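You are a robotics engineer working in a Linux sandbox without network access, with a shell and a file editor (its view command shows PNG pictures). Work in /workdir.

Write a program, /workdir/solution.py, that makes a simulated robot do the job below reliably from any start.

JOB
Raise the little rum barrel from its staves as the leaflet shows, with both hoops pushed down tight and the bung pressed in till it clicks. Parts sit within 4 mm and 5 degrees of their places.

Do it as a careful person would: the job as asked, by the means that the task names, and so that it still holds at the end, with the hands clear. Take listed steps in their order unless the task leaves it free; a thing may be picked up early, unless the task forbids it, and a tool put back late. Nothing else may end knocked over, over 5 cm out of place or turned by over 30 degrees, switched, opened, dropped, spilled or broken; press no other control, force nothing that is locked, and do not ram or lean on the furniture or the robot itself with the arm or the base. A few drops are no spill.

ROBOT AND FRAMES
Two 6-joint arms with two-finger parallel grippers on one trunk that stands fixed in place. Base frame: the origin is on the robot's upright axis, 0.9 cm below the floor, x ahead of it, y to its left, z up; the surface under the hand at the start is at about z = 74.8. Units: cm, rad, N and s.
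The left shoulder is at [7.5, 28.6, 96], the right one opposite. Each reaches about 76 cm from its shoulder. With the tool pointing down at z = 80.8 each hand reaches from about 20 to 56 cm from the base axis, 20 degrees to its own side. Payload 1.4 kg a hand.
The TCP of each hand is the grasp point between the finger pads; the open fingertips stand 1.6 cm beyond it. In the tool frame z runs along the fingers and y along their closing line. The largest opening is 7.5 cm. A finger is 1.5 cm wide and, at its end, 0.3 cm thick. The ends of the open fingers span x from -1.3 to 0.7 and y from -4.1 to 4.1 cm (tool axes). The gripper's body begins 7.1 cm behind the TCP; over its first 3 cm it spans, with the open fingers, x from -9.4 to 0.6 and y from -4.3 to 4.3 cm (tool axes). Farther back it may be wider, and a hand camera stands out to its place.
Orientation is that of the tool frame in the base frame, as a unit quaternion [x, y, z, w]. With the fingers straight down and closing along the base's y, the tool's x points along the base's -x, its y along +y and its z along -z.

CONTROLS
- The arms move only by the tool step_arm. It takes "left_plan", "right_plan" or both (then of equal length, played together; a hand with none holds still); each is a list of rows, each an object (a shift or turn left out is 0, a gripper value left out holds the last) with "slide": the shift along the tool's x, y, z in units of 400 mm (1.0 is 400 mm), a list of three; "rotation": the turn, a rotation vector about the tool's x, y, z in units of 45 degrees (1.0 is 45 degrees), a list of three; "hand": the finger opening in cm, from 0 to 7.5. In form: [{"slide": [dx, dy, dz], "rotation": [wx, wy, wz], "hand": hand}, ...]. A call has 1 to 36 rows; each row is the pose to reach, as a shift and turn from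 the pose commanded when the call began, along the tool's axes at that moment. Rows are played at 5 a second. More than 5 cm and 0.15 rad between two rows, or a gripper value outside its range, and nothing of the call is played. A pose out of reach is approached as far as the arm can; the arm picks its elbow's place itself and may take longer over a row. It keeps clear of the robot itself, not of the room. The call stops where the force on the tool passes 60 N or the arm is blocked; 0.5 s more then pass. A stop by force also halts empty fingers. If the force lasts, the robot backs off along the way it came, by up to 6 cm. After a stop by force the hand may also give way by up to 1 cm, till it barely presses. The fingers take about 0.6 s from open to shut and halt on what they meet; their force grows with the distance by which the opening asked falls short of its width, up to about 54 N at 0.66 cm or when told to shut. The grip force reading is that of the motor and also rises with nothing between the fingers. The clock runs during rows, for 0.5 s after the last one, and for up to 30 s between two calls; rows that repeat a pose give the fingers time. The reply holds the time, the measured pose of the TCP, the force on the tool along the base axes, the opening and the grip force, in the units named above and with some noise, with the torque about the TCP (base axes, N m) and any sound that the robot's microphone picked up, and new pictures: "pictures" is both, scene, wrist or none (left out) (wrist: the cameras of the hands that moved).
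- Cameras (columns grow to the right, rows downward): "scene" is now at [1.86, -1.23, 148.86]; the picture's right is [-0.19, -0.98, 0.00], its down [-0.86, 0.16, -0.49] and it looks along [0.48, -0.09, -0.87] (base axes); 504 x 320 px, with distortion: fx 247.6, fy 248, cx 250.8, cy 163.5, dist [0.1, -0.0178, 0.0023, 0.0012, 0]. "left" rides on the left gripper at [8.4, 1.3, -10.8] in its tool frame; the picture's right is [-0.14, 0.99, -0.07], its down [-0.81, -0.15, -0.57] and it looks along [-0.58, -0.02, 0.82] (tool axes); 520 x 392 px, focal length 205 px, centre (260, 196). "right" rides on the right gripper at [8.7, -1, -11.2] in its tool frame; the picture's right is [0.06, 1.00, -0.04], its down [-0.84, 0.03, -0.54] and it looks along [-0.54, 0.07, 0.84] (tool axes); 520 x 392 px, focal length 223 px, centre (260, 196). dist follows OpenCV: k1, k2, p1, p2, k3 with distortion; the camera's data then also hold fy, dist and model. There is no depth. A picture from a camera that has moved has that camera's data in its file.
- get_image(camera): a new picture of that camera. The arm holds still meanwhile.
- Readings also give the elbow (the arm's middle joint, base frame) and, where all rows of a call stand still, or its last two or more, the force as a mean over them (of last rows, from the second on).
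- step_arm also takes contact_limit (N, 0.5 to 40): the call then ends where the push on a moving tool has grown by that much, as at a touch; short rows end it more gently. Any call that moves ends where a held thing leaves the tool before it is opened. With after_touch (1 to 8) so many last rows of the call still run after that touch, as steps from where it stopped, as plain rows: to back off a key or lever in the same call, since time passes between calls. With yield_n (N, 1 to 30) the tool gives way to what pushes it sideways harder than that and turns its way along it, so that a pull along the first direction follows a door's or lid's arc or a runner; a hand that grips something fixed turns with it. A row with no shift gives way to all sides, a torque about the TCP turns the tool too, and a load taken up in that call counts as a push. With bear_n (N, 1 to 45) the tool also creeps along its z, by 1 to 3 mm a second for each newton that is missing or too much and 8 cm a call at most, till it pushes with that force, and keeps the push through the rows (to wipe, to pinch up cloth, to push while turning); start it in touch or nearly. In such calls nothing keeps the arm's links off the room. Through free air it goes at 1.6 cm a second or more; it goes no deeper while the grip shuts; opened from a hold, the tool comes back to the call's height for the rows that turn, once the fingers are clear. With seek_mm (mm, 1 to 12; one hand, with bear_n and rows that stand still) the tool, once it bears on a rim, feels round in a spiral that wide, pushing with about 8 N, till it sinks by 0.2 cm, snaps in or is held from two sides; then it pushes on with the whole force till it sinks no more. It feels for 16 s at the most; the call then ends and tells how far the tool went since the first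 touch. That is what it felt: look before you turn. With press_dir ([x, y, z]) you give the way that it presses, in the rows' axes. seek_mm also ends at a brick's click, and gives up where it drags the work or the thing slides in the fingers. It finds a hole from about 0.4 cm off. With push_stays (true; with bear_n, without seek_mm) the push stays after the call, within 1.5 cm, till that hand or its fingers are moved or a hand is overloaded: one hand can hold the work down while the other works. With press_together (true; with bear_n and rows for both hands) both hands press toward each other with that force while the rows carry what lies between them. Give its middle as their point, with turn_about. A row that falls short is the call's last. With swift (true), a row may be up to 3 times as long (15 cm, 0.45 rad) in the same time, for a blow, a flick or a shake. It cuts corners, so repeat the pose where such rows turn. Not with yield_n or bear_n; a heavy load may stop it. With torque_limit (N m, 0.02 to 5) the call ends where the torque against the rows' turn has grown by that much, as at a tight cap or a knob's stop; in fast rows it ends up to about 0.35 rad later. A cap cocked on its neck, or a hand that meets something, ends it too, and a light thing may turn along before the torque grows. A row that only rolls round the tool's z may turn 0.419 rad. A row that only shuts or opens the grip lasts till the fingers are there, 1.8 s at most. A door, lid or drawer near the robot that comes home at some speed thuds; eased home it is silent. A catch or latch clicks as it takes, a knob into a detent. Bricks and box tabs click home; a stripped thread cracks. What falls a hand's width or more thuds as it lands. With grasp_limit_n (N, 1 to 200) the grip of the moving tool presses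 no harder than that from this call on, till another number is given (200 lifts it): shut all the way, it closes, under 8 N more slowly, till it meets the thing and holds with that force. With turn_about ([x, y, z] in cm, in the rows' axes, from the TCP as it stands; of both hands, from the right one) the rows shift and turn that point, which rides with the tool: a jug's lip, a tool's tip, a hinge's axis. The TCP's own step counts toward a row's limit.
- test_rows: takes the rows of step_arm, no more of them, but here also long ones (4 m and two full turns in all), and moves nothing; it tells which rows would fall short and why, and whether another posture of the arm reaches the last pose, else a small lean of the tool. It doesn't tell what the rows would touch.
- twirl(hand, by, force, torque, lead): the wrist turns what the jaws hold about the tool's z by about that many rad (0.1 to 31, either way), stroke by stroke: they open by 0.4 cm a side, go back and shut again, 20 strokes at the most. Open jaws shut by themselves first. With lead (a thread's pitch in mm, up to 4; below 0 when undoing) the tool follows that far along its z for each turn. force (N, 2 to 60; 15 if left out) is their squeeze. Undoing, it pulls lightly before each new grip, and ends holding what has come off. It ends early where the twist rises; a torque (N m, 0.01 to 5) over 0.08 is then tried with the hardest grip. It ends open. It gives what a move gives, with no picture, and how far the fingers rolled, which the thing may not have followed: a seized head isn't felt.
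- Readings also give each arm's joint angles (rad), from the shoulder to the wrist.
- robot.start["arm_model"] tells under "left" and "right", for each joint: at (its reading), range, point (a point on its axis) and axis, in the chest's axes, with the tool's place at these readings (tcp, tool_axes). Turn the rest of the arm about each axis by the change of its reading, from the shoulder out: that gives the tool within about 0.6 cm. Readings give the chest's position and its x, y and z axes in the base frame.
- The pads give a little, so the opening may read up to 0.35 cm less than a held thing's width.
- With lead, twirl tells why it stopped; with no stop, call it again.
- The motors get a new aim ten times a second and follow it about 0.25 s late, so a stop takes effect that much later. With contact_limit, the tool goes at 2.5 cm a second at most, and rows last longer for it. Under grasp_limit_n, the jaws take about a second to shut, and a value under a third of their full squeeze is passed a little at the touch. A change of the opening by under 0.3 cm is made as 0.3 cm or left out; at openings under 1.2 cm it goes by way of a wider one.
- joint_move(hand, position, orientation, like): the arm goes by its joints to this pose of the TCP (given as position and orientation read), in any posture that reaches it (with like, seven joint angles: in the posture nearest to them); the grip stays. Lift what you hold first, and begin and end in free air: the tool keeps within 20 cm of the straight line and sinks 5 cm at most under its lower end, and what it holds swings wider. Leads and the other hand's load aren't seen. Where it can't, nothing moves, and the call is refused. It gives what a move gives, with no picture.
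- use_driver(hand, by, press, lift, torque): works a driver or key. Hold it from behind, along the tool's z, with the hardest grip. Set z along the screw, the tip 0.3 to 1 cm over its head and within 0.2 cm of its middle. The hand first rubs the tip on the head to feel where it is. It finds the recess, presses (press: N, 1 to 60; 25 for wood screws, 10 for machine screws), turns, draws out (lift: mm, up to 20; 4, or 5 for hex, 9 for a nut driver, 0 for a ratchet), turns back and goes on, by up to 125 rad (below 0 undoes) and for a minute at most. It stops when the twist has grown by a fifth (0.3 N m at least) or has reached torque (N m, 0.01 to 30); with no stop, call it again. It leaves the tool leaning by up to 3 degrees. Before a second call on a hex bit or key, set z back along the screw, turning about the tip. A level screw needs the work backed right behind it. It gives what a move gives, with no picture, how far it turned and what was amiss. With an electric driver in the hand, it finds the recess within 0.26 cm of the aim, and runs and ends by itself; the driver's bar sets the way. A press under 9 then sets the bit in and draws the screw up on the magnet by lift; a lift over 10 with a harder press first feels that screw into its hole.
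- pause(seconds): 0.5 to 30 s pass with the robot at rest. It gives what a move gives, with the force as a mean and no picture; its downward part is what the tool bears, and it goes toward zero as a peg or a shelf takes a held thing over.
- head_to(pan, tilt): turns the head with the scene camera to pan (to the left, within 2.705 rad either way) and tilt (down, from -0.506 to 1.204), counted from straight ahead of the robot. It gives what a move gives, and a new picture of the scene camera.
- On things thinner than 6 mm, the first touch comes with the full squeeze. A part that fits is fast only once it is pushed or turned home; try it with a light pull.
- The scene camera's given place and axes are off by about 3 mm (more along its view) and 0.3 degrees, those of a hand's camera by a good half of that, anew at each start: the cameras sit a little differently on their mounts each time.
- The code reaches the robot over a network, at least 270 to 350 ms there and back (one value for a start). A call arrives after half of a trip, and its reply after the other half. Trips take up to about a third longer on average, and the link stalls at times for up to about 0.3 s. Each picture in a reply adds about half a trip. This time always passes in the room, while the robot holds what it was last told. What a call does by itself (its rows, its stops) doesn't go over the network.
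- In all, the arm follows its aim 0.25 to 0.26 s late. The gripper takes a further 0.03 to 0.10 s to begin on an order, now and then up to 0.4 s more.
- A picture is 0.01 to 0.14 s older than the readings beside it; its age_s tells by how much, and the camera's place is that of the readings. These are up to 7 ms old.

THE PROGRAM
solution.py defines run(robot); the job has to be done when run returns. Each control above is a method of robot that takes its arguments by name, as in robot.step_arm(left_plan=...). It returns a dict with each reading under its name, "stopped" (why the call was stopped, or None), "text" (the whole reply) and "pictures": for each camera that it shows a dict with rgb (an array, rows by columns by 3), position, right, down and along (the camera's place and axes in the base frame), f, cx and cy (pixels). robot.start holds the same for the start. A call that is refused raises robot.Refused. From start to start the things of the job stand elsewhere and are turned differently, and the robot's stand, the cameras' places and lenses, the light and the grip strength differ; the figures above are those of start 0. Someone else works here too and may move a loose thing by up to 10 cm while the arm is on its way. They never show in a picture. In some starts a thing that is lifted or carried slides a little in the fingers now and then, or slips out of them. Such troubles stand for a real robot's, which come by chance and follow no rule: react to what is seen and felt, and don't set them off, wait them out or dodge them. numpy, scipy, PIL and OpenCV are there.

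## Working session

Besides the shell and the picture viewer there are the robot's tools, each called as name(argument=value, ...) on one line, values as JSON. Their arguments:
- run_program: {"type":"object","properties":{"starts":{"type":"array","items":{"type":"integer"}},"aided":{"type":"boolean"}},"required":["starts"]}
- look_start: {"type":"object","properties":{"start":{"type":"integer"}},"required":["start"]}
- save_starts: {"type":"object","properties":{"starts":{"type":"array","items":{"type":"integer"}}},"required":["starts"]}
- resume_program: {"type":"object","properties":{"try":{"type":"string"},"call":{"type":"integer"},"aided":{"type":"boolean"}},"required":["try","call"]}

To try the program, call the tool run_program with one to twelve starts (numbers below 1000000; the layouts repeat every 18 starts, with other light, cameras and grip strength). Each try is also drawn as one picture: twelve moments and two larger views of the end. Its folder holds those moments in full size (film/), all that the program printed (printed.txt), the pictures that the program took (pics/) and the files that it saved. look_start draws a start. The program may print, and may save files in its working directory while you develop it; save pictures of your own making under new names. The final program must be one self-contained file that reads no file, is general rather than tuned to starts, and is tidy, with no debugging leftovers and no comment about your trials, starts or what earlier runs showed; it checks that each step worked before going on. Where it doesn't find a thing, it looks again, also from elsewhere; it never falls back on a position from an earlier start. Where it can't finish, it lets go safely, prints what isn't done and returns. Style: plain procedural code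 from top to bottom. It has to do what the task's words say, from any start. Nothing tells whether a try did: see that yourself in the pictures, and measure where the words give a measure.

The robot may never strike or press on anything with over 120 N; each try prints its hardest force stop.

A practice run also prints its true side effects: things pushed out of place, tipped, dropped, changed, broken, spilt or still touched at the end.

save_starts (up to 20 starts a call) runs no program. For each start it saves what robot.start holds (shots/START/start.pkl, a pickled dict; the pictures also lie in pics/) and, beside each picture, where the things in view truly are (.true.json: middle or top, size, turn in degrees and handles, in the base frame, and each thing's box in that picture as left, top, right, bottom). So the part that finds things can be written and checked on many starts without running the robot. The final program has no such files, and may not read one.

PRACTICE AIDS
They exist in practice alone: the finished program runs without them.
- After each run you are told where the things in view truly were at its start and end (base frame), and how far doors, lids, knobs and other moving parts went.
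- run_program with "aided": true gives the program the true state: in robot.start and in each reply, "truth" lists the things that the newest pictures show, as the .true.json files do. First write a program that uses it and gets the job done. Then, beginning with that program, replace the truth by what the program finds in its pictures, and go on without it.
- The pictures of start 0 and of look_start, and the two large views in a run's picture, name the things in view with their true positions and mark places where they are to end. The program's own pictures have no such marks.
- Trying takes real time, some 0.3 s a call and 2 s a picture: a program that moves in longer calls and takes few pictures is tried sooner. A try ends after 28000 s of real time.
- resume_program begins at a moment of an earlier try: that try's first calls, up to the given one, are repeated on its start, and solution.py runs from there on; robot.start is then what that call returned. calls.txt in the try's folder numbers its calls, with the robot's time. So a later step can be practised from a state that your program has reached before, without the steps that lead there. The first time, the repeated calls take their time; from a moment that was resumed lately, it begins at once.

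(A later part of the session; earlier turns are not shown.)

```bash
cd /workdir && cat src/4_vision.py src/5_fitting.py
```

```text
# ---------------------------------------------------------------- pictures

CONTRAST = np.array([1.0, 2.0, 2.0], np.float32)
# Each paint's tones, counted from those of the table, and their spread.
PALETTE, PALETTE_SPREAD = np.array([[[-0.03, 0.00, 0.00], [0.20, 0.05, 0.05]], [[-0.25, 0.45, 0.43], [0.27, 0.07, 0.20]],
                                    [[-0.78, 0.33, 0.20], [0.18, 0.06, 0.12]], [[-0.65, 0.09, 0.02], [0.28, 0.06, 0.05]],
                                    [[-0.60, 0.38, 0.22], [0.33, 0.11, 0.15]], [[0.12, 0.28, 0.36], [0.28, 0.07, 0.12]],
                                    [[-1.10, 0.20, 0.05], [0.30, 0.07, 0.06]], [[0.35, 0.19, 0.16], [0.22, 0.06, 0.07]]],
                                   np.float32).transpose(1, 0, 2)


def rays(view, spots):
    return np.concatenate([(spots - view["centre"]) / view["f"], np.ones(spots.shape[:-1] + (1,))], -1)


def pixels(view, points):
    """Where points, given in the camera's frame, lie in the picture."""
    return points[..., :2] / np.maximum(points[..., 2:], 0.01) * view["f"] + view["centre"]


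def sample(image, spots):
    """The image's values at these spots; zero outside it."""
    flat = np.clip(spots.reshape(-1, 2), -9, 9999).astype(np.float32)
    sheet = np.pad(flat, ((0, 256 - len(flat) % 256), (0, 0))).reshape(-1, 256, 2)
    values = cv2.remap(image, sheet, None, cv2.INTER_LINEAR).reshape((-1,) + image.shape[2:])
    return values[:len(flat)].reshape(spots.shape[:-1] + image.shape[2:])


def tones(rgb):
    """Lightness, redness and yellowness, as logarithms."""
    red, green, blue = np.moveaxis(np.log(rgb + np.float32(10)), -1, 0)
    return np.stack([(red + green + blue) / 3, red - green, green - blue], -1)


def new_view(w, hand, picture):
    arm = w["arms"][hand]
    view = {"hand": hand, "rgb": np.ascontiguousarray(picture["rgb"], np.uint8), "f": picture["f"],
            "centre": np.array([picture["cx"], picture["cy"]]) - 0.5, "T": tool(w, hand) @ mount(w, hand),
            "read": arm["read"], "way": arm["way"], "terms": error_terms(w, hand, arm["read"], arm["way"])}
    view["open"] = np.ones(view["rgb"].shape[:2], np.uint8)
    for quad in apply(inverse(mount(w, hand)), gripper_shape(arm["opening"])["quads"]):
        outline = np.concatenate([quad + share * (np.roll(quad, 1, 0) - quad) for share in np.arange(0, 1, 0.1)])
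        outline = outline[outline[:, 2] > 0.5]
        if len(outline):
            cv2.fillConvexPoly(view["open"], cv2.convexHull(pixels(view, outline).astype(np.int32)), 0)
    view["smooth"] = cv2.GaussianBlur(view["rgb"].astype(np.float32), (0, 0), 0.6)
    view["clear"] = cv2.erode(view["open"], np.ones((5, 5)), borderValue=0)
    other = OTHER[hand]
    centres, radii = arm_balls(other, joints(w, other), 0)
    for centre, radius in zip(apply(inverse(view["T"]), centres[-13:]), radii[-13:]):
        if centre[2] > radius:
            ball = pixels(view, centre + radius * unit(np.transpose(grid(*[[-1, -0.4, 0.4, 1]] * 3))))
            cv2.fillConvexPoly(view["clear"], cv2.convexHull(ball.astype(np.int32)), 0)
    view["other hand"] = turned_faces(view, gripper_shape(w["arms"][other]["opening"]), tool(w, other), 1.0)
    return view


def bluish(view):
    """Where the picture is bluer than the grey gripper in it."""
    tone = tones(view["smooth"])
    warmth = (tone - np.median(tone[view["open"] == 0], 0)) @ [0, 1, 1]
    return (cv2.blur((warmth < -0.12).astype(np.float32), (7, 7)) > 0.8).astype(np.uint8) * view["open"]


def likeness(w, view):
    """For each pixel and paint, from 0 to 255: how much the pixel looks like that paint."""
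    if "like" not in view:
        tone = tones(view["smooth"]) - w["arms"][view["hand"]]["table tone"]
        like = np.array([np.exp(-0.3 * dot(*[(tone - mean) / spread] * 2)) for mean, spread in zip(PALETTE, PALETTE_SPREAD)])
        view["like"] = (255 * like / (like.max(0) + 0.03)).astype(np.uint8)
        view["like"][PAPER] = cv2.morphologyEx(cv2.medianBlur(view["like"][PAPER], 5), cv2.MORPH_CLOSE, np.ones((25, 25)))
    return view["like"]


# ---------------------------------------------------------------- fitting shapes to the edges in pictures

def turned_faces(view, shape, T, size):
    """A body's faces that are turned to the camera: their outlines in the picture, planes and paints."""
    T = inverse(view["T"]) @ T
    quads, normal = apply(T, size * shape["quads"].reshape(-1, 3)).reshape(-1, 4, 3), shape["normal"] @ T[:3, :3].T
    reach = dot(normal, quads[:, 0] + quads[:, 2]) / 2
    front = (reach < 0) & (quads[..., 2].min(1) > 1)
    return pixels(view, quads[front]), normal[front] / reach[front, None], shape["paint"][front]


def faces_in_view(w, view, things, more=None):
    faces = [turned_faces(view, SHAPES[thing["kind"]], thing["T"], w["size"]) for thing in things]
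    return [np.concatenate(column) for column in zip(more or view["other hand"], *faces)]


def first_hits(view, faces, spots):
    """Depth and paint of the nearest face behind each spot of the picture."""
    depth, seen = np.full(len(spots), np.inf), np.full(len(spots), TABLE)
    low, high = faces[0].min(1).astype(np.float32), faces[0].max(1).astype(np.float32)
    near = np.flatnonzero(((low < spots.max(0, initial=0)) & (high > spots.min(0, initial=9999))).all(1))
    u, v = spots.astype(np.float32).T[..., None]
    spot, face = np.nonzero((u > low[near, 0]) & (u < high[near, 0]) & (v > low[near, 1]) & (v < high[near, 1]))
    outline, plane, paint = (column[near[face]] for column in faces)
    x, y = (outline - spots[spot, None]).T
    inside = np.flatnonzero((x * np.roll(y, -1, 0) <= y * np.roll(x, -1, 0) + 1e-6).all(0))
    distance = 1 / dot(plane[inside], rays(view, spots[spot[inside]]))
    order = np.argsort(-distance)
    depth[spot[inside][order]], seen[spot[inside][order]] = distance[order], paint[inside][order]
    return depth, seen


def edge_matches(w, view, faces, thing, reach):
    """For the points of a thing's edges that the view should show: the picture's edges within reach across them."""
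    shape, T = SHAPES[thing["kind"]], inverse(view["T"]) @ thing["T"]
    points = apply(T, w["size"] * shape["edge"])
    facing = dot((shape["normal"] @ T[:3, :3].T)[shape["edge faces"]], points) < 0
    spots = pixels(view, points)
    keep = np.flatnonzero(((facing[0] != facing[1]) | (facing[0] & shape["crease"])) & (points[:, 2] > 2)
                          & (sample(view["clear"], spots) > 0))
    if len(keep) < 4:
        return None
    along = unit(pixels(view, points[keep] + 0.01 * shape["edge way"][keep] @ T[:3, :3].T) - spots[keep])
    points, spots, across = points[keep], spots[keep], along @ [[0, 1], [-1, 0]]
    depth, paint = (column.reshape(2, -1) for column in first_hits(view, faces, np.r_[spots - 0.3 * across, spots + 0.3 * across]))
    keep = (depth.max(0) > points[:, 2] - 0.25) & (paint < BRASS).all(0)
    if keep.sum() < 4:
        return None
    points, spots, along, across, paint = points[keep], spots[keep], along[keep], across[keep], paint[:, keep]
    sight, eye = points @ view["T"][:3, :3].T, view["T"][:3, 3]
    before_room = (paint == TABLE).any(0) & (inside_table(w, eye + sight * (w["table"] - eye[2]) / np.minimum(sight[:, 2:], -0.01)) < 0)
    steps = np.arange(-reach - 1.5, reach + 1.6, 0.5)
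    line = spots[:, None] + steps[:, None] * across[:, None]
    colour = sum(sample(view["smooth"], line + side * along[:, None]) for side in (-1.2, 0, 1.2)) / 3
    sharp = norm(colour[:, 2:] - colour[:, :-2])
    tone = tones(colour) * CONTRAST
    jump = tone[:, 4:] - tone[:, :-4]
    palette = PALETTE * CONTRAST
    plain = before_room | (paint[0] == paint[1]) | (paint == STEEL).any(0) & (paint != OAK).all(0)
    agree = np.where(plain[:, None], 0.6, np.clip(0.4 + dot(unit(jump), unit(palette[paint[1]] - palette[paint[0]])[:, None]), 0, 1))
    before, here, after = sharp[:, :-2], sharp[:, 1:-1], sharp[:, 2:]
    quality = dot(jump, jump) / (dot(jump, jump) + 0.2 ** 2) * agree * (here > before) * (here >= after)
    quality *= sample(view["clear"], line[:, 2:-2])
    offset = steps[2:-2] + 0.25 * (after - before) / np.maximum(2 * here - before - after, abs(after - before) + 1e-6)
    best = np.argsort(-quality, 1)[:, :4]
    pull = np.c_[across, -dot(across, points[:, :2]) / points[:, 2]] * (view["f"] / points[:, 2:]) @ view["T"][:3, :3].T
    lever = apply(view["T"], points) - thing["T"][:3, 3]
    return {"offset": np.take_along_axis(offset, best, 1), "quality": np.take_along_axis(quality, best, 1),
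            "by thing": np.c_[np.cross(lever, pull), pull], "by size": dot(lever, pull),
            "by camera": -np.c_[np.cross(sight, pull), pull], "plain": plain,
            "trust": np.full(len(points), 1 / (2 + len(points) / 25)), "spots": spots}


def joined(matches):
    return {name: np.concatenate([match[name] for match in matches]) for name in matches[0]}


def best_change(found, slope, stiffness, drift, reach):
    """The change that lays the edge points on the picture's edges, its covariance, and how well each point fits."""
    change = np.zeros(len(drift))
    for blur in np.geomspace(reach / 2.5, max(reach / 6, 0.5), 5):
        miss = found["offset"] - (slope @ change)[:, None]
        chance = found["quality"] * np.exp(-0.5 * (miss / blur / 1.3) ** 2)
        share = chance / (chance.sum(1, keepdims=True) + 0.15) * found["trust"][:, None] / blur ** 2
        doubt = np.linalg.inv(slope.T * share.sum(1) @ slope + stiffness)
        change += doubt @ (slope.T @ dot(share, miss) - stiffness @ (drift + change))
    return change, doubt, chance.max(1)


def support(plain, fits):
    """The share of a thing's edges that the pictures show where they should be; faint edges count less."""
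    weight = np.where(plain, 0.25, 1.0)
    return dot(weight, np.minimum(fits / 0.4, 1)) / (weight.sum() + 1)


def settle(w, views, thing, others, reaches, spread):
    """Moves a thing to where its edges fit the views best, and gives their support there."""
    first, share = thing["T"], 0.0
    rest = [faces_in_view(w, view, others) for view in views]
    for reach in reaches:
        matches = [edge_matches(w, view, faces_in_view(w, view, [thing], faces), thing, reach)
                   for view, faces in zip(views, rest)]
        if not any(matches):
            return 0.0
        found = joined([match for match in matches if match])
        change, _, fits = best_change(found, found["by thing"], np.diag(spread ** -2), difference(thing["T"], first), reach)
        thing["T"], share = nudged(thing["T"], change), support(found["plain"], fits)
    return share


def holder(w, thing):
    return next((hand for hand in HANDS if w["arms"][hand]["held"] is thing), None)


def thing_slopes(w, thing, count):
    """How a thing's pose changes with the world's terms; those of a held thing are its pose in the hand."""
    slopes, hand = np.zeros((6, count)), holder(w, thing)
    slopes[:, thing["terms"]] = np.eye(6)
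    if hand:
        arm = w["arms"][hand]
        slopes[:, thing["terms"]] = np.kron(np.eye(2), tool(w, hand)[:3, :3])
        slopes[:, ARM_TERMS[hand]] = jacobian(hand, joints(w, hand), thing["T"][:3, 3]) @ error_terms(w, hand, arm["read"], arm["way"])
    return slopes


def fit_world(w, views, reaches, play, distance):
    """Corrects the arms' errors, the parts' size and the poses of all things within this distance of the cameras.

    Each thing is left with the number of its edge points in view and with their support."""
    own = len(w["doubt"])
    count = own + 6 * len(views)
    stiffness = np.diag(np.r_[np.zeros(own), np.tile(play, len(views)) ** -2])
    stiffness[:own, :own] = np.linalg.inv(w["doubt"])
    drift = np.zeros(count)
    for reach in reaches:
        matches, slopes, moves = [], [], np.zeros((len(views), 6, count))
        for number, view in enumerate(views):
            moves[number][:, ARM_TERMS[view["hand"]]], moves[number][:, own + 6 * number + np.arange(6)] = camera_slopes(w, view)
            near = [thing for thing in known(w) if thing["kind"] != "leaflet" and in_sight(view, thing, distance)]
            faces = faces_in_view(w, view, near)
            for thing in near:
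                match = edge_matches(w, view, faces, thing, reach)
                if match:
                    matches.append(match | {"owner": np.full(len(match["trust"]), thing["terms"][0])})
                    slopes.append(match["by camera"] @ moves[number] + match["by thing"] @ thing_slopes(w, thing, count))
                    slopes[-1][:, SIZE_TERM] = match["by size"]
        for thing in w["things"]:
            thing["shown"], thing["support"] = 0, 0.0
        if not matches:
            return
        found = joined(matches)
        change, doubt, fits = best_change(found, np.concatenate(slopes), stiffness, drift, reach)
        drift += change
        w["doubt"] = (doubt + doubt.T)[:own, :own] / 2
        w["size"] *= 1 + change[SIZE_TERM]
        for view, move in zip(views, moves):
            view["T"] = nudged(view["T"], move @ change)
        for hand, arm in w["arms"].items():
            arm["errors"] += change[ARM_TERMS[hand]]
            if arm["held"]:
                arm["grip"] = nudged(arm["grip"], change[arm["held"]["terms"]])
        for thing in known(w):
            its = found["owner"] == thing["terms"][0]
            thing["T"] = nudged(thing["T"], change[thing["terms"]])
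            thing["shown"], thing["support"] = its.sum(), support(found["plain"][its], fits[its])
        carry_along(w)


def in_sight(view, thing, distance):
    middle, radius = apply(inverse(view["T"]), thing["T"][:3, 3]), SHAPES[thing["kind"]]["radius"]
    return norm(middle) < distance and (abs(middle[:2]) < middle[2] * view["centre"] / view["f"] + 1.5 * radius).all()
```

```bash
cd /workdir && cat src/6_finding.py
```

```text
# ---------------------------------------------------------------- finding the things

STAVES = ("oak stave", "tap stave")
KINDS = (["foot", "leaflet"] + ["stave block"] * 2 + ["head"] + ["oak stave"] * 8
         + ["bung block", "wide hoop", "small hoop", "bung"])
ROUND = ("wide hoop", "small hoop", "bung")
YAW_RANGE = {"foot": 0.4, "head": 0.4, "bung block": 0.8, "leaflet": 0.6, "stave block": 1.6} | dict.fromkeys(ROUND, 0.01)
END_FOR_END = spin(EX, np.pi)
CELL = 0.5
IN_SHADE = np.array([STEEL, WALNUT, FELT, FELT, FELT, WALNUT, FELT, PAPER])     # what each paint may look like there
LEVEL, ANY_WAY = np.array([0.01, 0.01, 0.15, 1.2, 1.2, 0.15]), np.array([0.2, 0.2, 0.15, 0.8, 0.8, 0.6])


def known(w, *but):
    return [thing for thing in w["things"] if thing["T"] is not None and not any(thing is other for other in but)]


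def loose(w, *kinds):
    return [thing for thing in known(w) if thing["kind"] in kinds and thing["seat"] is None]


def the(w, kind):
    return next(thing for thing in w["things"] if thing["kind"] == kind)


def skin(w, thing):
    return apply(thing["T"], w["size"] * SHAPES[thing["kind"]]["skin"])


def find_table(w, views):
    """Notes the table's tone in each camera, and for each cell of the plan how far inside the table's edge it is."""
    for hand, arm in w["arms"].items():
        seen = [plan_view(view, tones(view["smooth"]), w["table"], 1.0)[plan_view(view, bluish(view), w["table"], 1.0) > 0]
                for view in views if view["hand"] == hand]
        arm["table tone"] = np.median(np.concatenate(seen), 0)
    bare = layer(views, [likeness(w, view)[TABLE] * view["clear"] for view in views], w["table"]) > 0.4
    _, patches, facts, _ = cv2.connectedComponentsWithStats(cv2.morphologyEx(bare.astype(np.uint8), cv2.MORPH_OPEN, np.ones((3, 3))))
    top = np.zeros(bare.shape, np.uint8)
    cv2.fillConvexPoly(top, cv2.convexHull(cv2.findNonZero(np.uint8((patches > 0) & (facts[patches, -1] > 300)))), 1)
    w["inside"] = CELL * (cv2.distanceTransform(top, cv2.DIST_L2, 5) - cv2.distanceTransform(1 - top, cv2.DIST_L2, 5))


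def inside_table(w, points):
    return sample(w["inside"] + 99, (points[..., 1::-1] - AREA[0, ::-1]) / CELL) - 99


def layer(views, images, height):
    """The mean, from 0 to 1, of what the views' images show at each cell of the plan at this height."""
    total, count = sum(plan_view(view, cv2.merge([image, 255 * view["clear"]]), height, CELL).astype(np.float32)
                       for view, image in zip(views, images)).transpose(2, 0, 1)
    return total / (count + 100)


def painted(w, view, things):
    """The paint that each pixel of the view should show."""
    outlines, planes, paints = faces_in_view(w, view, things)
    image = np.full(view["clear"].shape, TABLE, np.uint8)
    for face in np.argsort(dot(planes, rays(view, outlines.mean(1)))):
        cv2.fillConvexPoly(image, np.round(outlines[face]).astype(np.int32), int(paints[face]))
    return image


def unexplained(w, view, things, covered):
    """The view's likeness to each paint and, as a last layer, the pixels that these things don't account for.

    Where they may be covered, they account only for the pixels that have their colour."""
    like, paint = likeness(w, view), painted(w, view, things)
    done = paint != TABLE
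    if covered:
        done &= (np.take_along_axis(like, np.minimum(paint, PAPER)[None], 0)[0] > 60) | (paint > PAPER)
    free = view["clear"] > cv2.morphologyEx(np.uint8(done), cv2.MORPH_CLOSE, np.ones((5, 5)))
    return np.r_[np.where(free, like, np.minimum(like, 70) * view["clear"]), free[None]]


def probes(w, kind, turn, count):
    """Points on the side of a thing that is up when it is turned so, with their normals, paints and weights."""
    shape = SHAPES[kind]
    normal, paint = shape["normal"][shape["skin face"]], shape["paint"][shape["skin face"]]
    usable = (paint < BRASS) & (True if turn is None else (normal @ turn[2] > 0.1) & (shape["skin"] @ turn[2] < 8.5))
    paints = np.unique(paint[usable])
    picks = [w["dice"].choice(np.flatnonzero(usable & (paint == one)), count // len(paints)) for one in paints]
    weight = np.concatenate([np.full(len(pick), np.sqrt(np.sum(usable & (paint == one)))) for one, pick in zip(paints, picks)])
    picks = np.concatenate(picks)
    return w["size"] * shape["skin"][picks], normal[picks], paint[picks], weight / weight.sum()


def attitudes(kind):
    """The ways in which such a thing may lie: its turn, and how far above the table."""
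    if kind in STAVES:
        return [(spin(EY, np.pi / 2 + pitch) @ spin(EZ, roll), lift) for roll in (0, -0.6, 0.6, -1.2, 1.2, -1.9, 1.9, np.pi)
                for pitch, lift in ((0, 0), (0, 1.5), (0, 3), (0.2, 0), (0.2, 1.5), (0.4, 0))]
    if kind.endswith("block"):
        return [(pose(), 0), (spin(EY, np.pi / 2), 0), (spin(EY, np.pi), 0)]
    return [(pose(), 0)]


def rough_places(w, views, images, kind, count):
    """The poses on the table at which the colours in all views agree best with such a thing."""
    paints = [paint for paint in np.unique(SHAPES[kind]["paint"]) if paint < BRASS]
    heights = np.arange(0, 8.5, 0.75)
    volume = np.pad([[layer(views, [image[paint] for image in images], w["table"] + height) for height in heights]
                     for paint in paints], ((0, 0), (0, 0), (60, 60), (60, 60)))
    steps = np.array(volume.strides) // volume.itemsize
    likely = cv2.dilate(volume.max((0, 1))[60:-60, 60:-60], np.ones((27, 27) if kind in HOOPS else (7, 7))) > 0.4
    cells = np.argwhere(likely & (w["inside"] > (-6 if kind == "leaflet" else 0.5)))
    cells = cells[(cells % (1 if kind in ROUND else 2) == 0).all(1)]
    best, poses = np.zeros(len(cells)), np.zeros((len(cells), 4, 4))
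    for attitude, lift in attitudes(kind):
        body = apply(attitude, w["size"] * SHAPES[kind]["skin"])
        points, _, paint, weight = probes(w, kind, attitude[:3, :3], 120 if kind == "leaflet" else 36)
        points = apply(attitude, points)
        beside = np.repeat(points, 8, 0) + 2 * unit(w["dice"].normal(size=(8 * len(points), 3)) * [1, 1, 0])
        beside = w["dice"].choice(beside[cKDTree(body[:, :2]).query(beside[:, :2])[0] > 0.6], len(points) // 2)
        points, weight = np.r_[points, beside], np.r_[weight, np.full(len(beside), -0.6 / len(beside))]
        paint = np.searchsorted(paints, np.r_[paint, np.full(len(beside), paint[weight.argmax()])])
        most = YAW_RANGE.get(kind, 3.14) if attitude[2, 2] ** 2 > 0.9 else 3.14
        for yaw in np.arange(-most, most, np.pi / 18):
            T = shift(0, 0, lift - body[:, 2].min()) @ spin(EZ, yaw)
            x, y, z = np.round(apply(T, points) / [CELL, CELL, heights[1]]).astype(int).T
            score = volume.ravel()[((cells + 60) @ steps[2:])[:, None] + np.c_[paint, z.clip(0, len(heights) - 1), x, y] @ steps] @ weight.astype(np.float32)
            poses[score > best], best = T @ attitude, np.maximum(score, best)
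    poses[:, :3, 3] += np.c_[AREA[0] + CELL * cells, np.full(len(cells), w["table"])]
    return list(poses[peaks(cells, best, 0.15, count)])


def peaks(cells, scores, least, count):
    chosen = []
    while len(chosen) < count and scores.max(initial=0) > least:
        chosen.append(scores.argmax())
        scores = scores * (norm(cells - cells[chosen[-1]]) * CELL > 3)
    return chosen


def standing_places(w, views, images):
    """Poses of staves that seem to stand on end."""
    wood = [image[[OAK, CHAR, WALNUT, FELT]].max(0) for image in images]
    tall = np.mean([cv2.dilate(layer(views, wood, w["table"] + height), np.ones((2, 2))) for height in (4, 7, 10, 13)], 0)
    cells, probe, places = np.argwhere(w["inside"] > 2), probes(w, "oak stave", None, 160), []
    for cell in cells[peaks(cells, (tall - 0.5 * cv2.blur(tall, (21, 21)))[w["inside"] > 2], 0.42, 3)]:
        yaw, out, aside = grid(np.arange(0, 6.2, 0.3), [-0.3, 0.5, 1.3], [-1, 0, 1])
        poses = shift(*AREA[0] + CELL * cell, w["table"] + 8.2) @ spin(EZ, yaw) @ shift(out, aside)
        scores = colour_scores(w, views, images, "oak stave", poses, probe)
        places += [poses[scores.argmax()]] if scores.max() > 0.3 else []
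    return places


def colour_scores(w, views, images, kind, poses, probe):
    """For each pose, from 0 to 1: how well the pictures show the thing's paints there, and other ones around it."""
    shape, turns = SHAPES[kind], poses[:, :3, :3].transpose(0, 2, 1)
    points, normals, paint, weight = probe
    rim = np.linspace(0, len(shape["edge"]) - 1, 100).astype(int)
    rim_normals = shape["normal"][shape["edge faces"][:, rim]]
    points = apply(poses, np.r_[points, w["size"] * shape["edge"][rim] + 0.5 * unit(rim_normals.sum(0))]).astype(np.float32)
    normals, rim_normals = (normals @ turns).astype(np.float32), (rim_normals[:, None] @ turns).astype(np.float32)
    paint = np.r_[paint, shape["paint"][shape["edge faces"][0, rim]]]
    shaded = np.where(np.pad(normals[..., 2] < 0.45, ((0, 0), (0, 100))), IN_SHADE[paint], paint)
    sums = np.array([[0], [0.05], [1], [2]]) + np.zeros(len(poses))
    for view, image in zip(views, images):
        sight = points - view["T"][:3, 3].astype(np.float32)
        u, v = np.moveaxis(np.clip(pixels(view, sight @ view["T"][:3, :3].astype(np.float32)) + 0.5, 0,
                                   np.array(image.shape[:0:-1]) - 1).astype(int), -1, 0)
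        like, clear = np.maximum(image[paint, v, u], image[shaded, v, u]) / np.float32(255), image[-1, v, u]
        shown = np.maximum(-dot(unit(sight[:, :-100]), normals), 0) * np.maximum(clear[:, :-100], 0.15)
        outline = np.not_equal(*(dot(rim_normals, sight[:, -100:]) < 0)) * clear[:, -100:]
        sums += [shown * np.where(clear, like, 0.3)[:, :-100] @ weight, shown @ weight, dot(outline, like[:, -100:]), outline.sum(1)]
    return sums[0] / sums[1] * (1 - 0.7 * sums[2] / sums[3])


def search_colours(w, views, images, thing, spread):
    """Moves a thing, by about this spread, to where its colours fit best. Gives that score."""
    probe = probes(w, thing["kind"], None, 160)
    middle, scatter = np.zeros(6), np.eye(6)
    for _ in range(8):
        tries = w["dice"].multivariate_normal(middle, scatter, 80)
        poses = pose(spin(tries[:, :3] * spread[:3])[:, :3, :3] @ thing["T"][:3, :3], thing["T"][:3, 3] + tries[:, 3:] * spread[3:])
        scores = colour_scores(w, views, images, thing["kind"], poses, probe)
        good = tries[np.argsort(0.002 * dot(tries, tries) - scores)[:12]]
        middle, scatter = good.mean(0), 0.8 * (good - middle).T @ (good - middle) / len(good) + 0.1 * scatter
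    thing["T"] = nudged(thing["T"], middle * spread)
    return scores.max()


def views_of(views, point, count):
    """The numbers of the views that show this place best."""
    around = point + 4 * np.transpose(grid([-1, 0, 1], [-1, 0, 1], [0]))
    merit = np.array([sample(view["clear"], pixels(view, apply(inverse(view["T"]), around))).mean()
                      / norm(view["T"][:3, 3] - point) for view in views])
    return [k for k in np.argsort(-merit)[:count] if merit[k] >= 0.3 * merit.max()]


def overlap(w, thing, other):
    """The share of a thing's skin that lies on the other's."""
    return np.mean(cKDTree(skin(w, other)).query(skin(w, thing)[::5], distance_upper_bound=0.5)[0] < 0.5)


def try_place(w, views, images, kind, T, others, spread):
    """Fits such a thing from this rough pose on. Its merit tells how well colours and edges bear it out."""
    guess = {"kind": kind, "T": T}
    chosen = views_of(views, T[:3, 3], 7)
    views, images = [views[k] for k in chosen], [images[k] for k in chosen]
    guess["colour"] = search_colours(w, views, images, guess, spread)
    others = [other for other in others if norm(other["T"][:3, 3] - T[:3, 3]) < 25]
    guess["support"] = settle(w, views, guess, others, (16, 10, 5) if kind == "leaflet" else (8, 5, 3, 2), spread)
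    guess["merit"] = (guess["colour"] + 2 * guess["support"]) / 3 + 0.2 * (kind == "leaflet")
    return guess


def find_things(w, views, kinds=KINDS):
    """Looks in these views for all things whose place is not known."""
    for kind in dict.fromkeys(kinds):
        lost = [thing for thing in w["things"] if thing["T"] is None and thing["kind"] == kind]
        if not lost:
            continue
        images = [unexplained(w, view, known(w), kind != "bung") for view in views]
        places = rough_places(w, views, images, kind, len(lost) + 3)
        if kind in STAVES:
            places += standing_places(w, views, images)
        if kind == "leaflet":
            places = [T @ pose(np.eye(3) * scale / w["size"]) for T in places[:2] for scale in (1.0, 1.05, 1.1)]
        places += [thing["was"] @ shift(*step * (EZ if kind in STAVES else EY)) for thing in lost if "was" in thing
                   for step in (0, -2.5, 2.5)]
        guesses = []
        for T in places:
            if kind == "leaflet" or sum(guess["merit"] > 0.72 for guess in guesses) < len(lost):
                guess = try_place(w, views, images, kind, T, known(w), ANY_WAY if kind in STAVES else LEVEL)
                twins = [other for other in guesses + known(w) if overlap(w, guess, other) > 0.3]
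                if all(guess["merit"] > twin.get("merit", np.inf) for twin in twins):
                    guesses = [other for other in guesses if not any(other is twin for twin in twins)] + [guess]
        guesses.sort(key=lambda guess: -guess["merit"])
        w["dbg"].append((kind, [(g["colour"], g["support"], g.get("margin", 0)) for g in guesses]))  # DEV
        for thing, guess in zip(lost, guesses):
            if guess["merit"] > 0.5:
                thing["T"] = guess["T"]
                forget(w, thing["terms"], [0.02] * 3 + [0.3] * 3)


def check_ends(w, views, thing):
    """Turns the belief about a stave end for end if it fits better so. Tells by how much the better way fits better."""
    views = [views[k] for k in views_of(views, thing["T"][:3, 3], 7)]
    others = [other for other in known(w, thing) if norm(other["T"][:3, 3] - thing["T"][:3, 3]) < 25]
    ways = [{"kind": thing["kind"], "T": thing["T"] @ turn} for turn in (pose(), END_FOR_END)]
    same, turned = (settle(w, views, way, others, (4, 2, 2), ANY_WAY / 3) for way in ways)
    if turned > same:
        put(w, thing, ways[1]["T"], ANY_WAY / 6)
    return abs(same - turned)


def put(w, thing, T, spread):
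    """Believes the thing to be at this pose, give or take the spread."""
    thing["T"], hand = T, holder(w, thing)
    forget(w, thing["terms"], spread)
    if hand:
        w["arms"][hand]["grip"] = inverse(tool(w, hand)) @ T


def lose(thing):
    thing.update(was=thing["T"], T=None, seat=None, kind=thing["kind"].replace("tap", "oak"))


def find_tap(w, views):
    """Among the loose staves, marks the one on which the views show the glints of the tap."""
    ways = [(thing, thing["T"] @ turn) for thing in loose(w, *STAVES) for turn in (pose(), END_FOR_END)]
    points = np.concatenate([apply(T, w["size"] * TAP_POINTS) for _, T in ways])
    total, count = 0.0, 0.7
    for view in views:
        behind, like = painted(w, view, known(w)), likeness(w, view) / np.float32(255)
        plain = view["clear"] * (cv2.morphologyEx(behind, cv2.MORPH_GRADIENT, np.ones((5, 5))) == 0)
        glints = np.minimum(2.5 * cv2.morphologyEx(tones(view["smooth"])[..., 0], cv2.MORPH_GRADIENT, np.ones((5, 5))), 1)
        glints *= np.minimum(1.5 * like[[OAK, WALNUT, PINE]].max(0), 1)
        ahead = apply(inverse(view["T"]), points)
        spots = pixels(view, ahead)
        depth, paint = first_hits(view, faces_in_view(w, view, known(w)), spots)
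        shown = sample(plain, spots) * ((depth > ahead[:, 2]) | (paint == BRASS)) * 30 / norm(ahead)
        total, count = total + shown * sample(glints, spots), count + shown
    sunk = (points[:, 2] < w["table"] - 0.5) & (inside_table(w, points) > 0)
    scores = (total / count - sunk).reshape(len(ways), -1).mean(1)
    w["dbg"].append(("tap", [np.sort(scores)[:-4:-1]]))  # DEV
    if scores.max() > 0.2:
        thing, T = ways[scores.argmax()]
        thing["kind"] = "tap stave"
        put(w, thing, T, ANY_WAY / 4)


def take_stock(w, views):
    """Checks the loose things against these views, and finds those that are missing or have been moved."""
    for round_number in range(3):
        fit_world(w, views, (4, 2), PLAY, 60)
        for thing in known(w, the(w, "leaflet")):
            least = 0.5 if thing["kind"] in HOOPS or thing["seat"] is not None else 0.73
            if round_number < 2 and thing["support"] < least and thing["shown"] > 40 and not holder(w, thing):
                lose(thing)
        if round_number == 2 or len(known(w)) == len(KINDS):
            break
        find_things(w, views)
    for thing in loose(w, *STAVES):
        check_ends(w, views, thing)
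    if not any(thing["kind"] == "tap stave" for thing in w["things"]):
        find_tap(w, views)


def find_size(w, views):
    """Finds the size that the parts come in, from the staves."""
    find_things(w, views, ["oak stave"])
    forget(w, [SIZE_TERM], 0.05)
    fit_world(w, views, (8, 6, 4, 3), PLAY / 3, 45)
    for thing in known(w):
        lose(thing)
```

```bash
cd /workdir && cat src/7_moving.py src/9_job.py
```

```text
# ---------------------------------------------------------------- keeping clear of things

AIR = 1.6          # clearance kept on the way from place to place
PARKED = np.array([-0.45, -0.1, 1.6, 1.2, 1.57, 0])
JOINT_WEIGHT = np.array([1.5, 1.5, 1.2, 0.8, 0.7, 0.5])
BALL_MARGIN = np.r_[np.tile(np.interp(FINGER_BALLS[:, 2], [-7, -1], [0.4, 0]), 2), [0.4] * len(PALM_BALLS), [1.0] * 10]


def hull(w, thing):
    """Points on a thing's skin and edges, with a berth around the tap."""
    shape = SHAPES[thing["kind"]]
    berth = (0.5 * (shape["paint"] == BRASS)[:, None] * shape["normal"])[shape["skin face"]]
    return apply(thing["T"], w["size"] * np.r_[shape["skin"] + berth, shape["edge"][shape["crease"]]])


def scene_for(w, hand, opening=None, without=(), alone=False):
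    """What this arm has to keep clear of, and what it carries."""
    arm, other = w["arms"][hand], w["arms"][OTHER[hand]]
    points = [hull(w, thing)[::4 if thing["kind"] == "leaflet" else 1]
              for thing in known(w, arm["held"], other["held"] if alone else None, *without)]
    points = np.concatenate(points + [np.zeros((1, 3))])
    scene = {"hand": hand, "opening": arm["opening"] if opening is None else opening, "load": np.zeros((0, 3)),
             "points": cKDTree(points, balanced_tree=False), "floor": w["table"],
             "other": None if alone else arm_balls(OTHER[hand], joints(w, OTHER[hand]), other["opening"])}
    return carrying(w, scene, arm["held"], arm["grip"]) if arm["held"] else scene


def carrying(w, scene, thing, in_hand):
    points = SHAPES[thing["kind"]]["edge"]
    return scene | {"load": apply(in_hand, w["size"] * points[np.linspace(0, len(points) - 1, 90).astype(int)])}


def clearance(w, scene, q):
    """For each posture: how far the arm and its load are from everything else, up to 3 cm."""
    q = np.reshape(q, (-1, 6))
    centres, radii = arm_balls(scene["hand"], q, scene["opening"])
    load = apply(tool_pose(scene["hand"], q), scene["load"])
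    centres, radii = np.concatenate([centres, load], 1), np.r_[radii + BALL_MARGIN, np.zeros(load.shape[1])]
    x, y, z = np.moveaxis(centres, -1, 0)
    plate = np.hypot(np.maximum(x - 14.5, 0), np.maximum(abs(z - 85) - 5, 0))
    mast = np.hypot(np.maximum(x - 11, 0), np.maximum(abs(y) - 12, 0))
    gaps = np.minimum(np.minimum(plate, mast), z - scene["floor"])
    for group, reach in ((radii < 1, 4), (radii >= 1, 9)):
        gaps[:, group] = np.minimum(gaps[:, group], scene["points"].query(centres[:, group], eps=0.03, distance_upper_bound=reach)[0])
    if scene["other"]:
        apart = cdist(centres.reshape(-1, 3), scene["other"][0]) - scene["other"][1]
        gaps = np.minimum(gaps, apart.min(1).reshape(gaps.shape))
    return np.minimum((gaps - radii).min(1), 3.0)


def joint_line(start, goal, step):
    return np.linspace(start, goal, int(norm((goal - start) * JOINT_WEIGHT) / step) + 2)


def tool_line(start, goal, step):
    change = difference(goal, start)
    shares = np.linspace(0, 1, int(max(norm(change[3:]), 15 * norm(change[:3])) / step) + 2)[1:]
    return np.array([nudged(start, share * change) for share in shares])


def plan_route(w, scene, start, goal):
    """Postures that lead from start to goal through free air, with any load kept over the table."""
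    def air(q):
        if not len(scene["load"]):
            return clearance(w, scene, q)
        return np.minimum(clearance(w, scene, q), inside_table(w, apply(tool_pose(scene["hand"], q), scene["load"]).mean(1)) - 1)

    ends, wanted = air(np.array([start, goal])) - 0.15, AIR

    def passable(q):
        away = np.minimum(ends[0] + 4 * norm((q - start) * JOINT_WEIGHT), ends[1] + 4 * norm((q - goal) * JOINT_WEIGHT))
        return air(q) >= np.minimum(away, wanted)

    trees = [[start]], [[goal]]       # each entry is a route from that end
    for round_number in range(70):
        wanted = np.interp(round_number, [15, 60], [AIR, 0.4])
        tips = [np.array([route[-1] for route in tree]) for tree in trees]
        apart = cdist(tips[0] * JOINT_WEIGHT, tips[1] * JOINT_WEIGHT)
        for _ in range(min(round_number * 3 + 1, 6)):
            a, b = np.unravel_index(np.argmin(apart + w["dice"].uniform(0, 9, (len(apart), 1)) + w["dice"].uniform(0, 9, len(apart.T))), apart.shape)
            if passable(joint_line(tips[0][a], tips[1][b], 0.04)).all():
                route, short = trees[0][a] + trees[1][b][::-1], [0]
                while short[-1] < len(route) - 1:
                    short.append(next(k for k in range(len(route) - 1, 0, -1)
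                                      if k == short[-1] + 1 or passable(joint_line(route[short[-1]], route[k], 0.04)).all()))
                return [route[k] for k in short]
        for tree, tip in zip(trees, tips):
            aims = w["dice"].choice(tip, 30) + w["dice"].normal([0, -0.5, 0, 0, 0, 0], 1 / JOINT_WEIGHT, (30, 6)) * w["dice"].uniform(0.05, 0.7, (30, 1))
            aims = aims.clip(JOINT_LOW + 0.15, JOINT_HIGH - 0.15)
            nearest = cdist(aims * JOINT_WEIGHT, tip * JOINT_WEIGHT).argmin(1)
            step = (aims - tip[nearest]) / np.maximum(norm((aims - tip[nearest]) * JOINT_WEIGHT) / 0.4, 1)[:, None]
            lines = tip[nearest] + np.linspace(0.1, 1, 10)[:, None, None] * step
            free = passable(lines.reshape(-1, 6)).reshape(10, -1).cumprod(0).sum(0)
            tree.extend([tree[nearest[k]] + [lines[free[k] - 2, k]] for k in np.flatnonzero(free > 1)])
    raise RuntimeError("no free way for the %s arm" % scene["hand"])


def postures(w, hand, poses):
    """True joint angles for these tool poses, and how far the motors then are from their stops."""
    q = joints_for(hand, poses)
    made_up = q - joints_for(hand, shift(*-root_shift(w, hand)) @ poses)
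    read = q - w["arms"][hand]["errors"][:6] - made_up / np.maximum(abs(made_up).max(-1, keepdims=True) / MOST_MADE_UP, 1)
    return q, np.minimum(joint_room(read), joint_room(q + [0, 0, 0.1, 0, 0, 0]))


# ---------------------------------------------------------------- moving and looking

def play_rows(w, hand, commands, opening=None, **options):
    arm = w["arms"][hand]
    rows = [{"slide": (step[:3, 3] / 40).tolist(), "rotation": (Rotation.from_matrix(step[:3, :3]).as_rotvec() / EIGHTH).tolist()}
            for step in inverse(arm["command"]) @ commands]
    if opening is not None:
        rows[0]["hand"] = float(np.clip(opening, 0, 7.5))
    reply = w["robot"].step_arm(**{hand + "_plan": rows}, **options)
    note_readings(w, reply)
    dev_reply(w, hand, reply)  # DEV
    if reply["stopped"]:
        line = np.concatenate([tool_line(a, b, 0.1) for a, b in zip([arm["command"], *commands], commands)])
        commands = [line[norm(line[:, :3, 3] - reply[hand + "_position"]).argmin()]]
    arm["command"] = commands[-1]
    arm["adrift"] |= bool(reply["stopped"]) or "bear_n" in options
    return reply


def follow(w, hand, path, opening=None, **options):
    """Goes through these true postures, leading each joint by what its friction holds back."""
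    arm = w["arms"][hand]
    at, way, lead, commands = arm["read"], arm["way"], np.zeros(6), [arm["command"]]
    errors = joint_errors(w, hand, at)
    for q in path:
        errors = joint_errors(w, hand, q - joint_errors(w, hand, q - errors, way), way)
        way, lead = np.clip(way + (q - errors - at) / 0.003, -1, 1), np.clip(lead + 2.5 * (q - errors - at), -LAG, LAG)
        at = q - errors
        commands.extend(tool_line(commands[-1], tool_pose(hand, at + lead), 2.1))
    arm["aim"] = at  # DEV
    for first in range(1, len(commands), 36):
        reply = play_rows(w, hand, np.array(commands[first:first + 36]), opening, **options)
        if reply["stopped"]:
            break
    return reply


def glide(w, hand, *poses, step=0.7, **options):
    """Moves the tool along straight lines through these poses."""
    line = np.concatenate([tool_line(a, b, step) for a, b in zip((tool(w, hand),) + poses, poses)])
    path, room = postures(w, hand, line)
    if room.min() < -0.05:
        raise RuntimeError("out of the %s arm's reach" % hand)
    return follow(w, hand, path, **options)


def travel(w, hand, goal, opening=None):
    """Takes the arm to a posture through free air."""
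    arm = w["arms"][hand]
    scene = scene_for(w, hand, max(opening or 0, arm["opening"]))
    route = plan_route(w, scene, joints(w, hand), goal)
    path = np.concatenate([joint_line(a, b, 0.075) for a, b in zip(route, route[1:])])
    if follow(w, hand, path, opening)["stopped"]:
        raise RuntimeError("the %s arm was stopped on its way" % hand)
    if arm["adrift"]:
        set_command(w, hand, arm["command"])
    check_hold(w, hand)


def set_command(w, hand, T):
    """Gives the arm an absolute aim, from which later rows are counted."""
    try:
        reply = w["robot"].joint_move(hand=hand, position=T[:3, 3].tolist(),
                                      orientation=Rotation.from_matrix(T[:3, :3]).as_quat().tolist())
    except w["robot"].Refused as refusal:
        print("refused", refusal)  # DEV
        return False
    note_readings(w, reply)
    w["arms"][hand].update(command=read_pose(reply, hand) if reply["stopped"] else T, adrift=bool(reply["stopped"]))
    return not reply["stopped"]


def set_fingers(w, hand, opening, **options):
    return play_rows(w, hand, np.array([w["arms"][hand]["command"]] * 2), opening, **options)


def check_hold(w, hand):
    arm = w["arms"][hand]
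    if arm["held"] and arm["width"] > 0.6 and arm["opening"] < 0.3:
        thing, arm["held"] = arm["held"], None
        lose(thing)
        raise RuntimeError("the %s slipped out of the %s hand" % (thing["kind"], hand))


def picture(w, hand):
    reply = w["robot"].get_image(camera=hand)
    note_readings(w, reply)
    return new_view(w, hand, reply["pictures"][hand]) | {"call": DEV["n"]}  # DEV
    return new_view(w, hand, reply["pictures"][hand])


def look(w, *hands, reaches=(8, 4, 2)):
    """Takes pictures with these hands and corrects all beliefs by them."""
    views = [picture(w, hand) for hand in hands]
    for thing in known(w):
        forget(w, thing["terms"], np.repeat([0.015, 0.12] if holder(w, thing) else [0.002, 0.02], 3), 1.0)
    fit_world(w, views, reaches, PLAY / 4, 42)
    dev_look(w, views)  # DEV
    return views


def viewpoints(w, hand, point, distances, slopes):
    """Postures in which this hand's camera has the point in the free part of its picture, and the cameras' poses."""
    bearing, slope, distance, roll, aside = grid(np.arange(0, 6.2, 0.35), slopes, distances, np.arange(0, 6.2, 0.4), [-0.35, 0, 0.35])
    cameras = (shift(*point) @ spin(EZ, bearing) @ spin(EY, np.pi / 2 + slope) @ shift(0, 0, -distance) @ spin(EZ, roll)
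               @ spin(EY, aside) @ spin(EX, -0.33))
    q, room = postures(w, hand, cameras @ inverse(mount(w, hand)))
    return q[room > 0.08], cameras[room > 0.08]


def first_clear(w, scene, q, cost, air):
    """The cheapest of these postures that has so much air around it."""
    order = np.argsort(cost)[:1500]
    for first in range(0, len(order), 50):
        clear = clearance(w, scene, q[order[first:first + 50]]) >= air
        if clear.any():
            return q[order[first + clear.argmax()]]
    return None


def watch(w, hand, point, working, facing=0 * EX, slopes=(0.35, 0.6, 0.85)):
    """Takes this hand to where its camera sees the point while the other arm is in the working postures."""
    centres, radii = arm_balls(OTHER[hand], working, 4)
    centres, radii = centres[:, radii > 1].reshape(-1, 3), np.tile(radii[radii > 1], len(working))
    q, cameras = viewpoints(w, hand, point, (20, 24, 29, 35), slopes)
    sight = cameras[:, :3, 3] - point
    hidden = sum((cdist(point + share * sight, centres) < radii + 1).any(1) for share in (0.3, 0.45, 0.6, 0.8))
    alike = abs(unit(sight) @ unit((tool_pose(OTHER[hand], working[-1]) @ mount(w, OTHER[hand]))[:3, 3] - point))
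    cost = norm(sight) / 12 + 2 * hidden + alike - 0.8 * unit(sight) @ facing + 0.15 * norm((q - joints(w, hand)) * JOINT_WEIGHT)
    scene = scene_for(w, hand)
    scene["other"] = (np.r_[scene["other"][0], centres, [point]], np.r_[scene["other"][1], radii + 2, 7])
    best = first_clear(w, scene, q, cost, 2.5)
    travel(w, hand, PARKED if best is None else best)


# ---------------------------------------------------------------- the job

SURVEY = np.array([[0.89, -0.14, 1.63, 1.3, 1.6, 0.88], [-0.44, -0.21, 2.13, 1.01, 0.9, 1.86], [-0.42, -0.06, 1.89, 1.3, 1.41, -0.33],
                   [0.9, 0.15, 1.86, 0.75, 2.32, -1.83], [0.64, 0.74, 0.84, 1.3, 1.79, -1.89], [0.05, 0.47, 1.28, 1.42, 1.98, -1.83],
                   [-0.31, 0.28, 1.4, 1.13, 1.53, -1.88], [-0.47, -0.24, 1.88, 0.93, 1.57, -1.68]])


def get_bearings(w):
    views = []
    for hand in HANDS:
        set_command(w, hand, tool_pose(hand, PARKED))
    for hand in HANDS:
        for q in [*SURVEY, PARKED]:
            if set_command(w, hand, tool_pose(hand, q)):
                views.append(picture(w, hand))
    calibrate(w, views)
    find_table(w, views)
    find_size(w, views)
    find_things(w, views)
    take_stock(w, views)
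    dev_look(w, views[3:5])  # DEV


def look_around(w):
    """Looks over the table from fresh places, also at where missing things last were."""
    views = []
    missing = [thing["was"][:3, 3] for thing in w["things"] if thing["T"] is None and "was" in thing]
    for hand in HANDS:
        if w["arms"][hand]["held"]:
            continue
        scene, tour = scene_for(w, hand, 0), list((SURVEY + w["dice"].normal(0, 0.04, SURVEY.shape)))
        for point in missing[:2]:
            q, cameras = viewpoints(w, hand, np.r_[point[:2], w["table"]], (34, 40), (0.9, 1.2))
            high = tool_pose(hand, q)[:, 2, 3] > w["table"] + 20
            tour += [first_clear(w, scene, q[high], cameras[high, :3, 3] @ way, 3) for way in (EX, -EX + EY, -EX - EY)]
        for q in tour:
            if q is not None and clearance(w, scene, q)[0] > 2.5:
                travel(w, hand, q, 0)
                views.append(picture(w, hand))
        park(w, hand)
    take_stock(w, views)
    dev_look(w, views[3:5])  # DEV
    say("stock", " ".join("%s:%s" % (t["kind"][:4], "LOST" if t["T"] is None else "%d" % (100 * t["support"])) for t in w["things"]))  # DEV


def site_costs(w, sites):
    """For each of these sites of the foot: how awkward its farthest slot is for the hands."""
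    grips = grips_for(w, "oak stave")
    tools = stave_seat(w, np.arange(0, 8, 0.5), 4.5, 1.5)[:, None] @ grips["T"][by_upper_end(grips) & (grips["slide"] == 0)]
    tools = shift(*np.transpose(sites), w["table"])[:, None, None] @ tools
    return 1.2 / np.max([postures(w, hand, tools)[1] for hand in HANDS], (0, 3)).min(1).clip(0.01)


def place_foot(w):
    """Stands the foot where the hands reach all round it, with nothing lying on it."""
    foot, sites = the(w, "foot"), np.transpose(grid(np.arange(30, 50.1, 1.0), np.arange(-16, 16.1, 1.0)))
    awkward = site_costs(w, sites) + 0.1 * norm(sites - [38, 0]) + 99 * (inside_table(w, sites) < 10)
    for _ in range(10):
        others, here = known(w, foot), foot["T"][:2, 3]
        gaps = np.array([plan_of(w, [other]).query(np.r_[[here], sites])[0] - 8.3 * w["size"] for other in others])
        gaps[:, 0] += [2.5 if hull(w, other)[:, 2].max() < w["table"] + 3.5 or other["kind"] not in PARTS else 1 for other in others]
        bother = np.array([1.5 + 3 * upright(other, other["T"]) if other["kind"] in PARTS else 99 for other in others])
        stay = np.inf if holder(w, foot) else site_costs(w, [here])[0] + 0.1 * norm(here - [38, 0]) - 1.5
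        best = np.argmin(np.r_[stay, awkward + bother @ (gaps[:, 1:] < 0.7) + 0.2 * (2.5 - gaps[:, 1:]).clip(0, 1.8).sum(0)])
        site = np.r_[[here], sites][best]
        in_way = [other for other, gap in zip(others, gaps[:, [0, best]].min(1)) if gap < 0.7 and other["kind"] in PARTS]
        say("site", site, [t["kind"] for t in in_way])  # DEV
        if in_way and not holder(w, foot):
            move_part(w, min(in_way, key=lambda other: len(burden(w, other)) * 99 + min(ease_of_taking(w, other), 50)), site)
        elif best:
            move_part(w, foot, site, shift(*site, w["table"]) @ spin(EZ, np.arange(0, 6.2, 0.26)))
        else:
            return
    raise RuntimeError("no room for the foot")


def move_part(w, thing, site, places=None):
    """Lays a part aside or at one of these places. Where it can't be taken yet, does one thing toward that."""
    if holder(w, thing) or not burden(w, thing) and np.isfinite(ease_of_taking(w, thing)):
        set_down(w, thing, free_places(w, thing, site) if places is None else places)
    elif not free_up(w, thing, site):
        raise RuntimeError("no way to get at the %s" % thing["kind"])


def gather_parts(w):
    """Brings nearer the parts that no hand could take with the barrel standing in the way."""
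    for _ in range(8):
        foot = the(w, "foot")["T"]
        later = w | {"things": w["things"] + [{"kind": "oak stave", "T": foot @ stave_seat(w, slot, out=0.5)} for slot in range(8)]}
        hard = [thing for thing in loose(w, *PARTS) if ease_of_taking(later, thing, neighbours(w, thing)) > 9]
        if not hard:
            return
        move_part(w, min(hard, key=lambda thing: len(burden(w, thing)) * 99 + min(ease_of_taking(w, thing), 50)), foot[:2, 3])


def band_view(w, slot):
    """A low, close picture of the foot's band at this slot, if a hand can take one."""
    frame = the(w, "foot")["T"] @ spin(EZ, slot * EIGHTH) @ shift(6 * w["size"], 0, 3.5 * w["size"])
    point, options = frame[:3, 3], []
    for hand in HANDS:
        scene = scene_for(w, hand, 0, alone=True)
        q, cameras = viewpoints(w, hand, point, (13, 15, 18, 22), (0.2, 0.35, 0.5, 0.65))
        sight = cameras[:, :3, 3] - point
        cost = norm(sight) / 15 - 3 * unit(sight) @ frame[:3, 0] + w["dice"].uniform(0, 0.2, len(q))
        cost += sum(np.isfinite(scene["points"].query(point + far * unit(sight), distance_upper_bound=0.8)[0]) for far in range(3, 13))
        best = first_clear(w, scene, q, cost, 2)
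        if best is not None:
            options.append((cost[norm(q - best).argmin()], hand, best))
    cost, hand, q = min(options, key=lambda option: option[0], default=(np.inf, None, None))
    say("band view", slot, cost, hand)  # DEV
    if cost > 0.5:
        return []
    park(w, OTHER[hand])
    travel(w, hand, q, 0)
    return look(w, hand, reaches=(12, 7, 4, 2))


def stave_seat(w, slot, height=0.0, out=0.0, lean=0.0, aside=0.0):
    """In the foot's frame: a stave in its slot, or with its lower end so far from there."""
    heel = w["size"] * np.array([-1.1, 0, -STAVE_END])
    return (spin(EZ, slot * EIGHTH) @ shift(w["size"] * STAVE_RADIUS + heel[0] + out, aside, w["size"] * GROOVE_HEIGHT + height)
            @ spin(EY, lean) @ shift(*-heel))


def raise_stave(w, kind, slot):
    foot = the(w, "foot")
    hand, _ = fetch(w, loose(w, kind), foot["T"] @ stave_seat(w, slot)[None])
    arm = w["arms"][hand]
    thing = arm["held"]
    working = joints_for(hand, foot["T"] @ np.array([stave_seat(w, slot, 4.5, 1.5), stave_seat(w, slot)]) @ inverse(arm["grip"]))
    park(w, OTHER[hand])
    travel(w, hand, working[0])
    heel = foot["T"] @ stave_seat(w, slot) @ shift(0, 0, -3)
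    watch(w, OTHER[hand], heel[:3, 3], working, heel[:3, 0])
    look(w, *HANDS, reaches=(12, 7, 4, 2))
    confirm(w, foot)
    confirm(w, thing)
    snap(w, "insert")  # DEV
    steer(w, hand, foot, stave_seat(w, slot, 3.6, 1.0, 0.04), HANDS, 0.2)
    steer(w, hand, foot, stave_seat(w, slot, 3.3, 0.25, 0.04), HANDS, 0.12)
    steer(w, hand, foot, stave_seat(w, slot, 1.7, 0.2, 0.03), HANDS, 0.1)
    steer(w, hand, foot, stave_seat(w, slot, 0.7, 0.1, 0.02), HANDS, 0.15, 2)
    steer(w, hand, foot, stave_seat(w, slot, -0.2, 0.0, 0.01), HANDS, 0.3, 2)
    let_go(w, hand)
    look(w, *HANDS)
    say("seated", difference(inverse(foot["T"] @ stave_seat(w, slot)) @ thing["T"], pose()) * [57, 57, 57, 1, 1, 1])  # DEV
    confirm(w, thing)
    thing["seat"] = slot
    park(w, hand)


def withdraw(w, hand):
    """Backs the hand off the straight way that gives it the most air, and parks it."""
    scene, start = scene_for(w, hand), tool(w, hand)
    if clearance(w, scene, joints(w, hand))[0] < 1:
        ways = unit(np.array([EZ, -start[:3, 2], EZ - start[:3, 2], EZ - EX]))
        q, room = postures(w, hand, shift(*np.transpose(np.arange(1, 6)[:, None, None] * ways)) @ start)
        air = np.where(room.min(1) > 0, clearance(w, scene, q).reshape(room.shape).clip(max=1).sum(1), -99)
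        glide(w, hand, shift(*5 * ways[air.argmax()]) @ start)
    park(w, hand)


def attempt(w, tries, step, *details):
    """Does a step of the job, and begins it anew after a trouble. Tells whether it was done."""
    for number in range(tries):
        try:
            for hand in sorted(HANDS, key=lambda hand: bool(w["arms"][hand]["held"])):
                withdraw(w, hand)
            if len(known(w)) < len(KINDS) or number % 2 == 0 < number:
                look_around(w)
            step(w, *details)
            return True
        except (RuntimeError, w["robot"].Refused) as trouble:
            say("TROUBLE", trouble, traceback.format_exc().count("File"), [l.split()[-1] for l in traceback.format_exc().split("\n") if "File" in l])  # DEV
            print("Trouble:", trouble)
    return False
```

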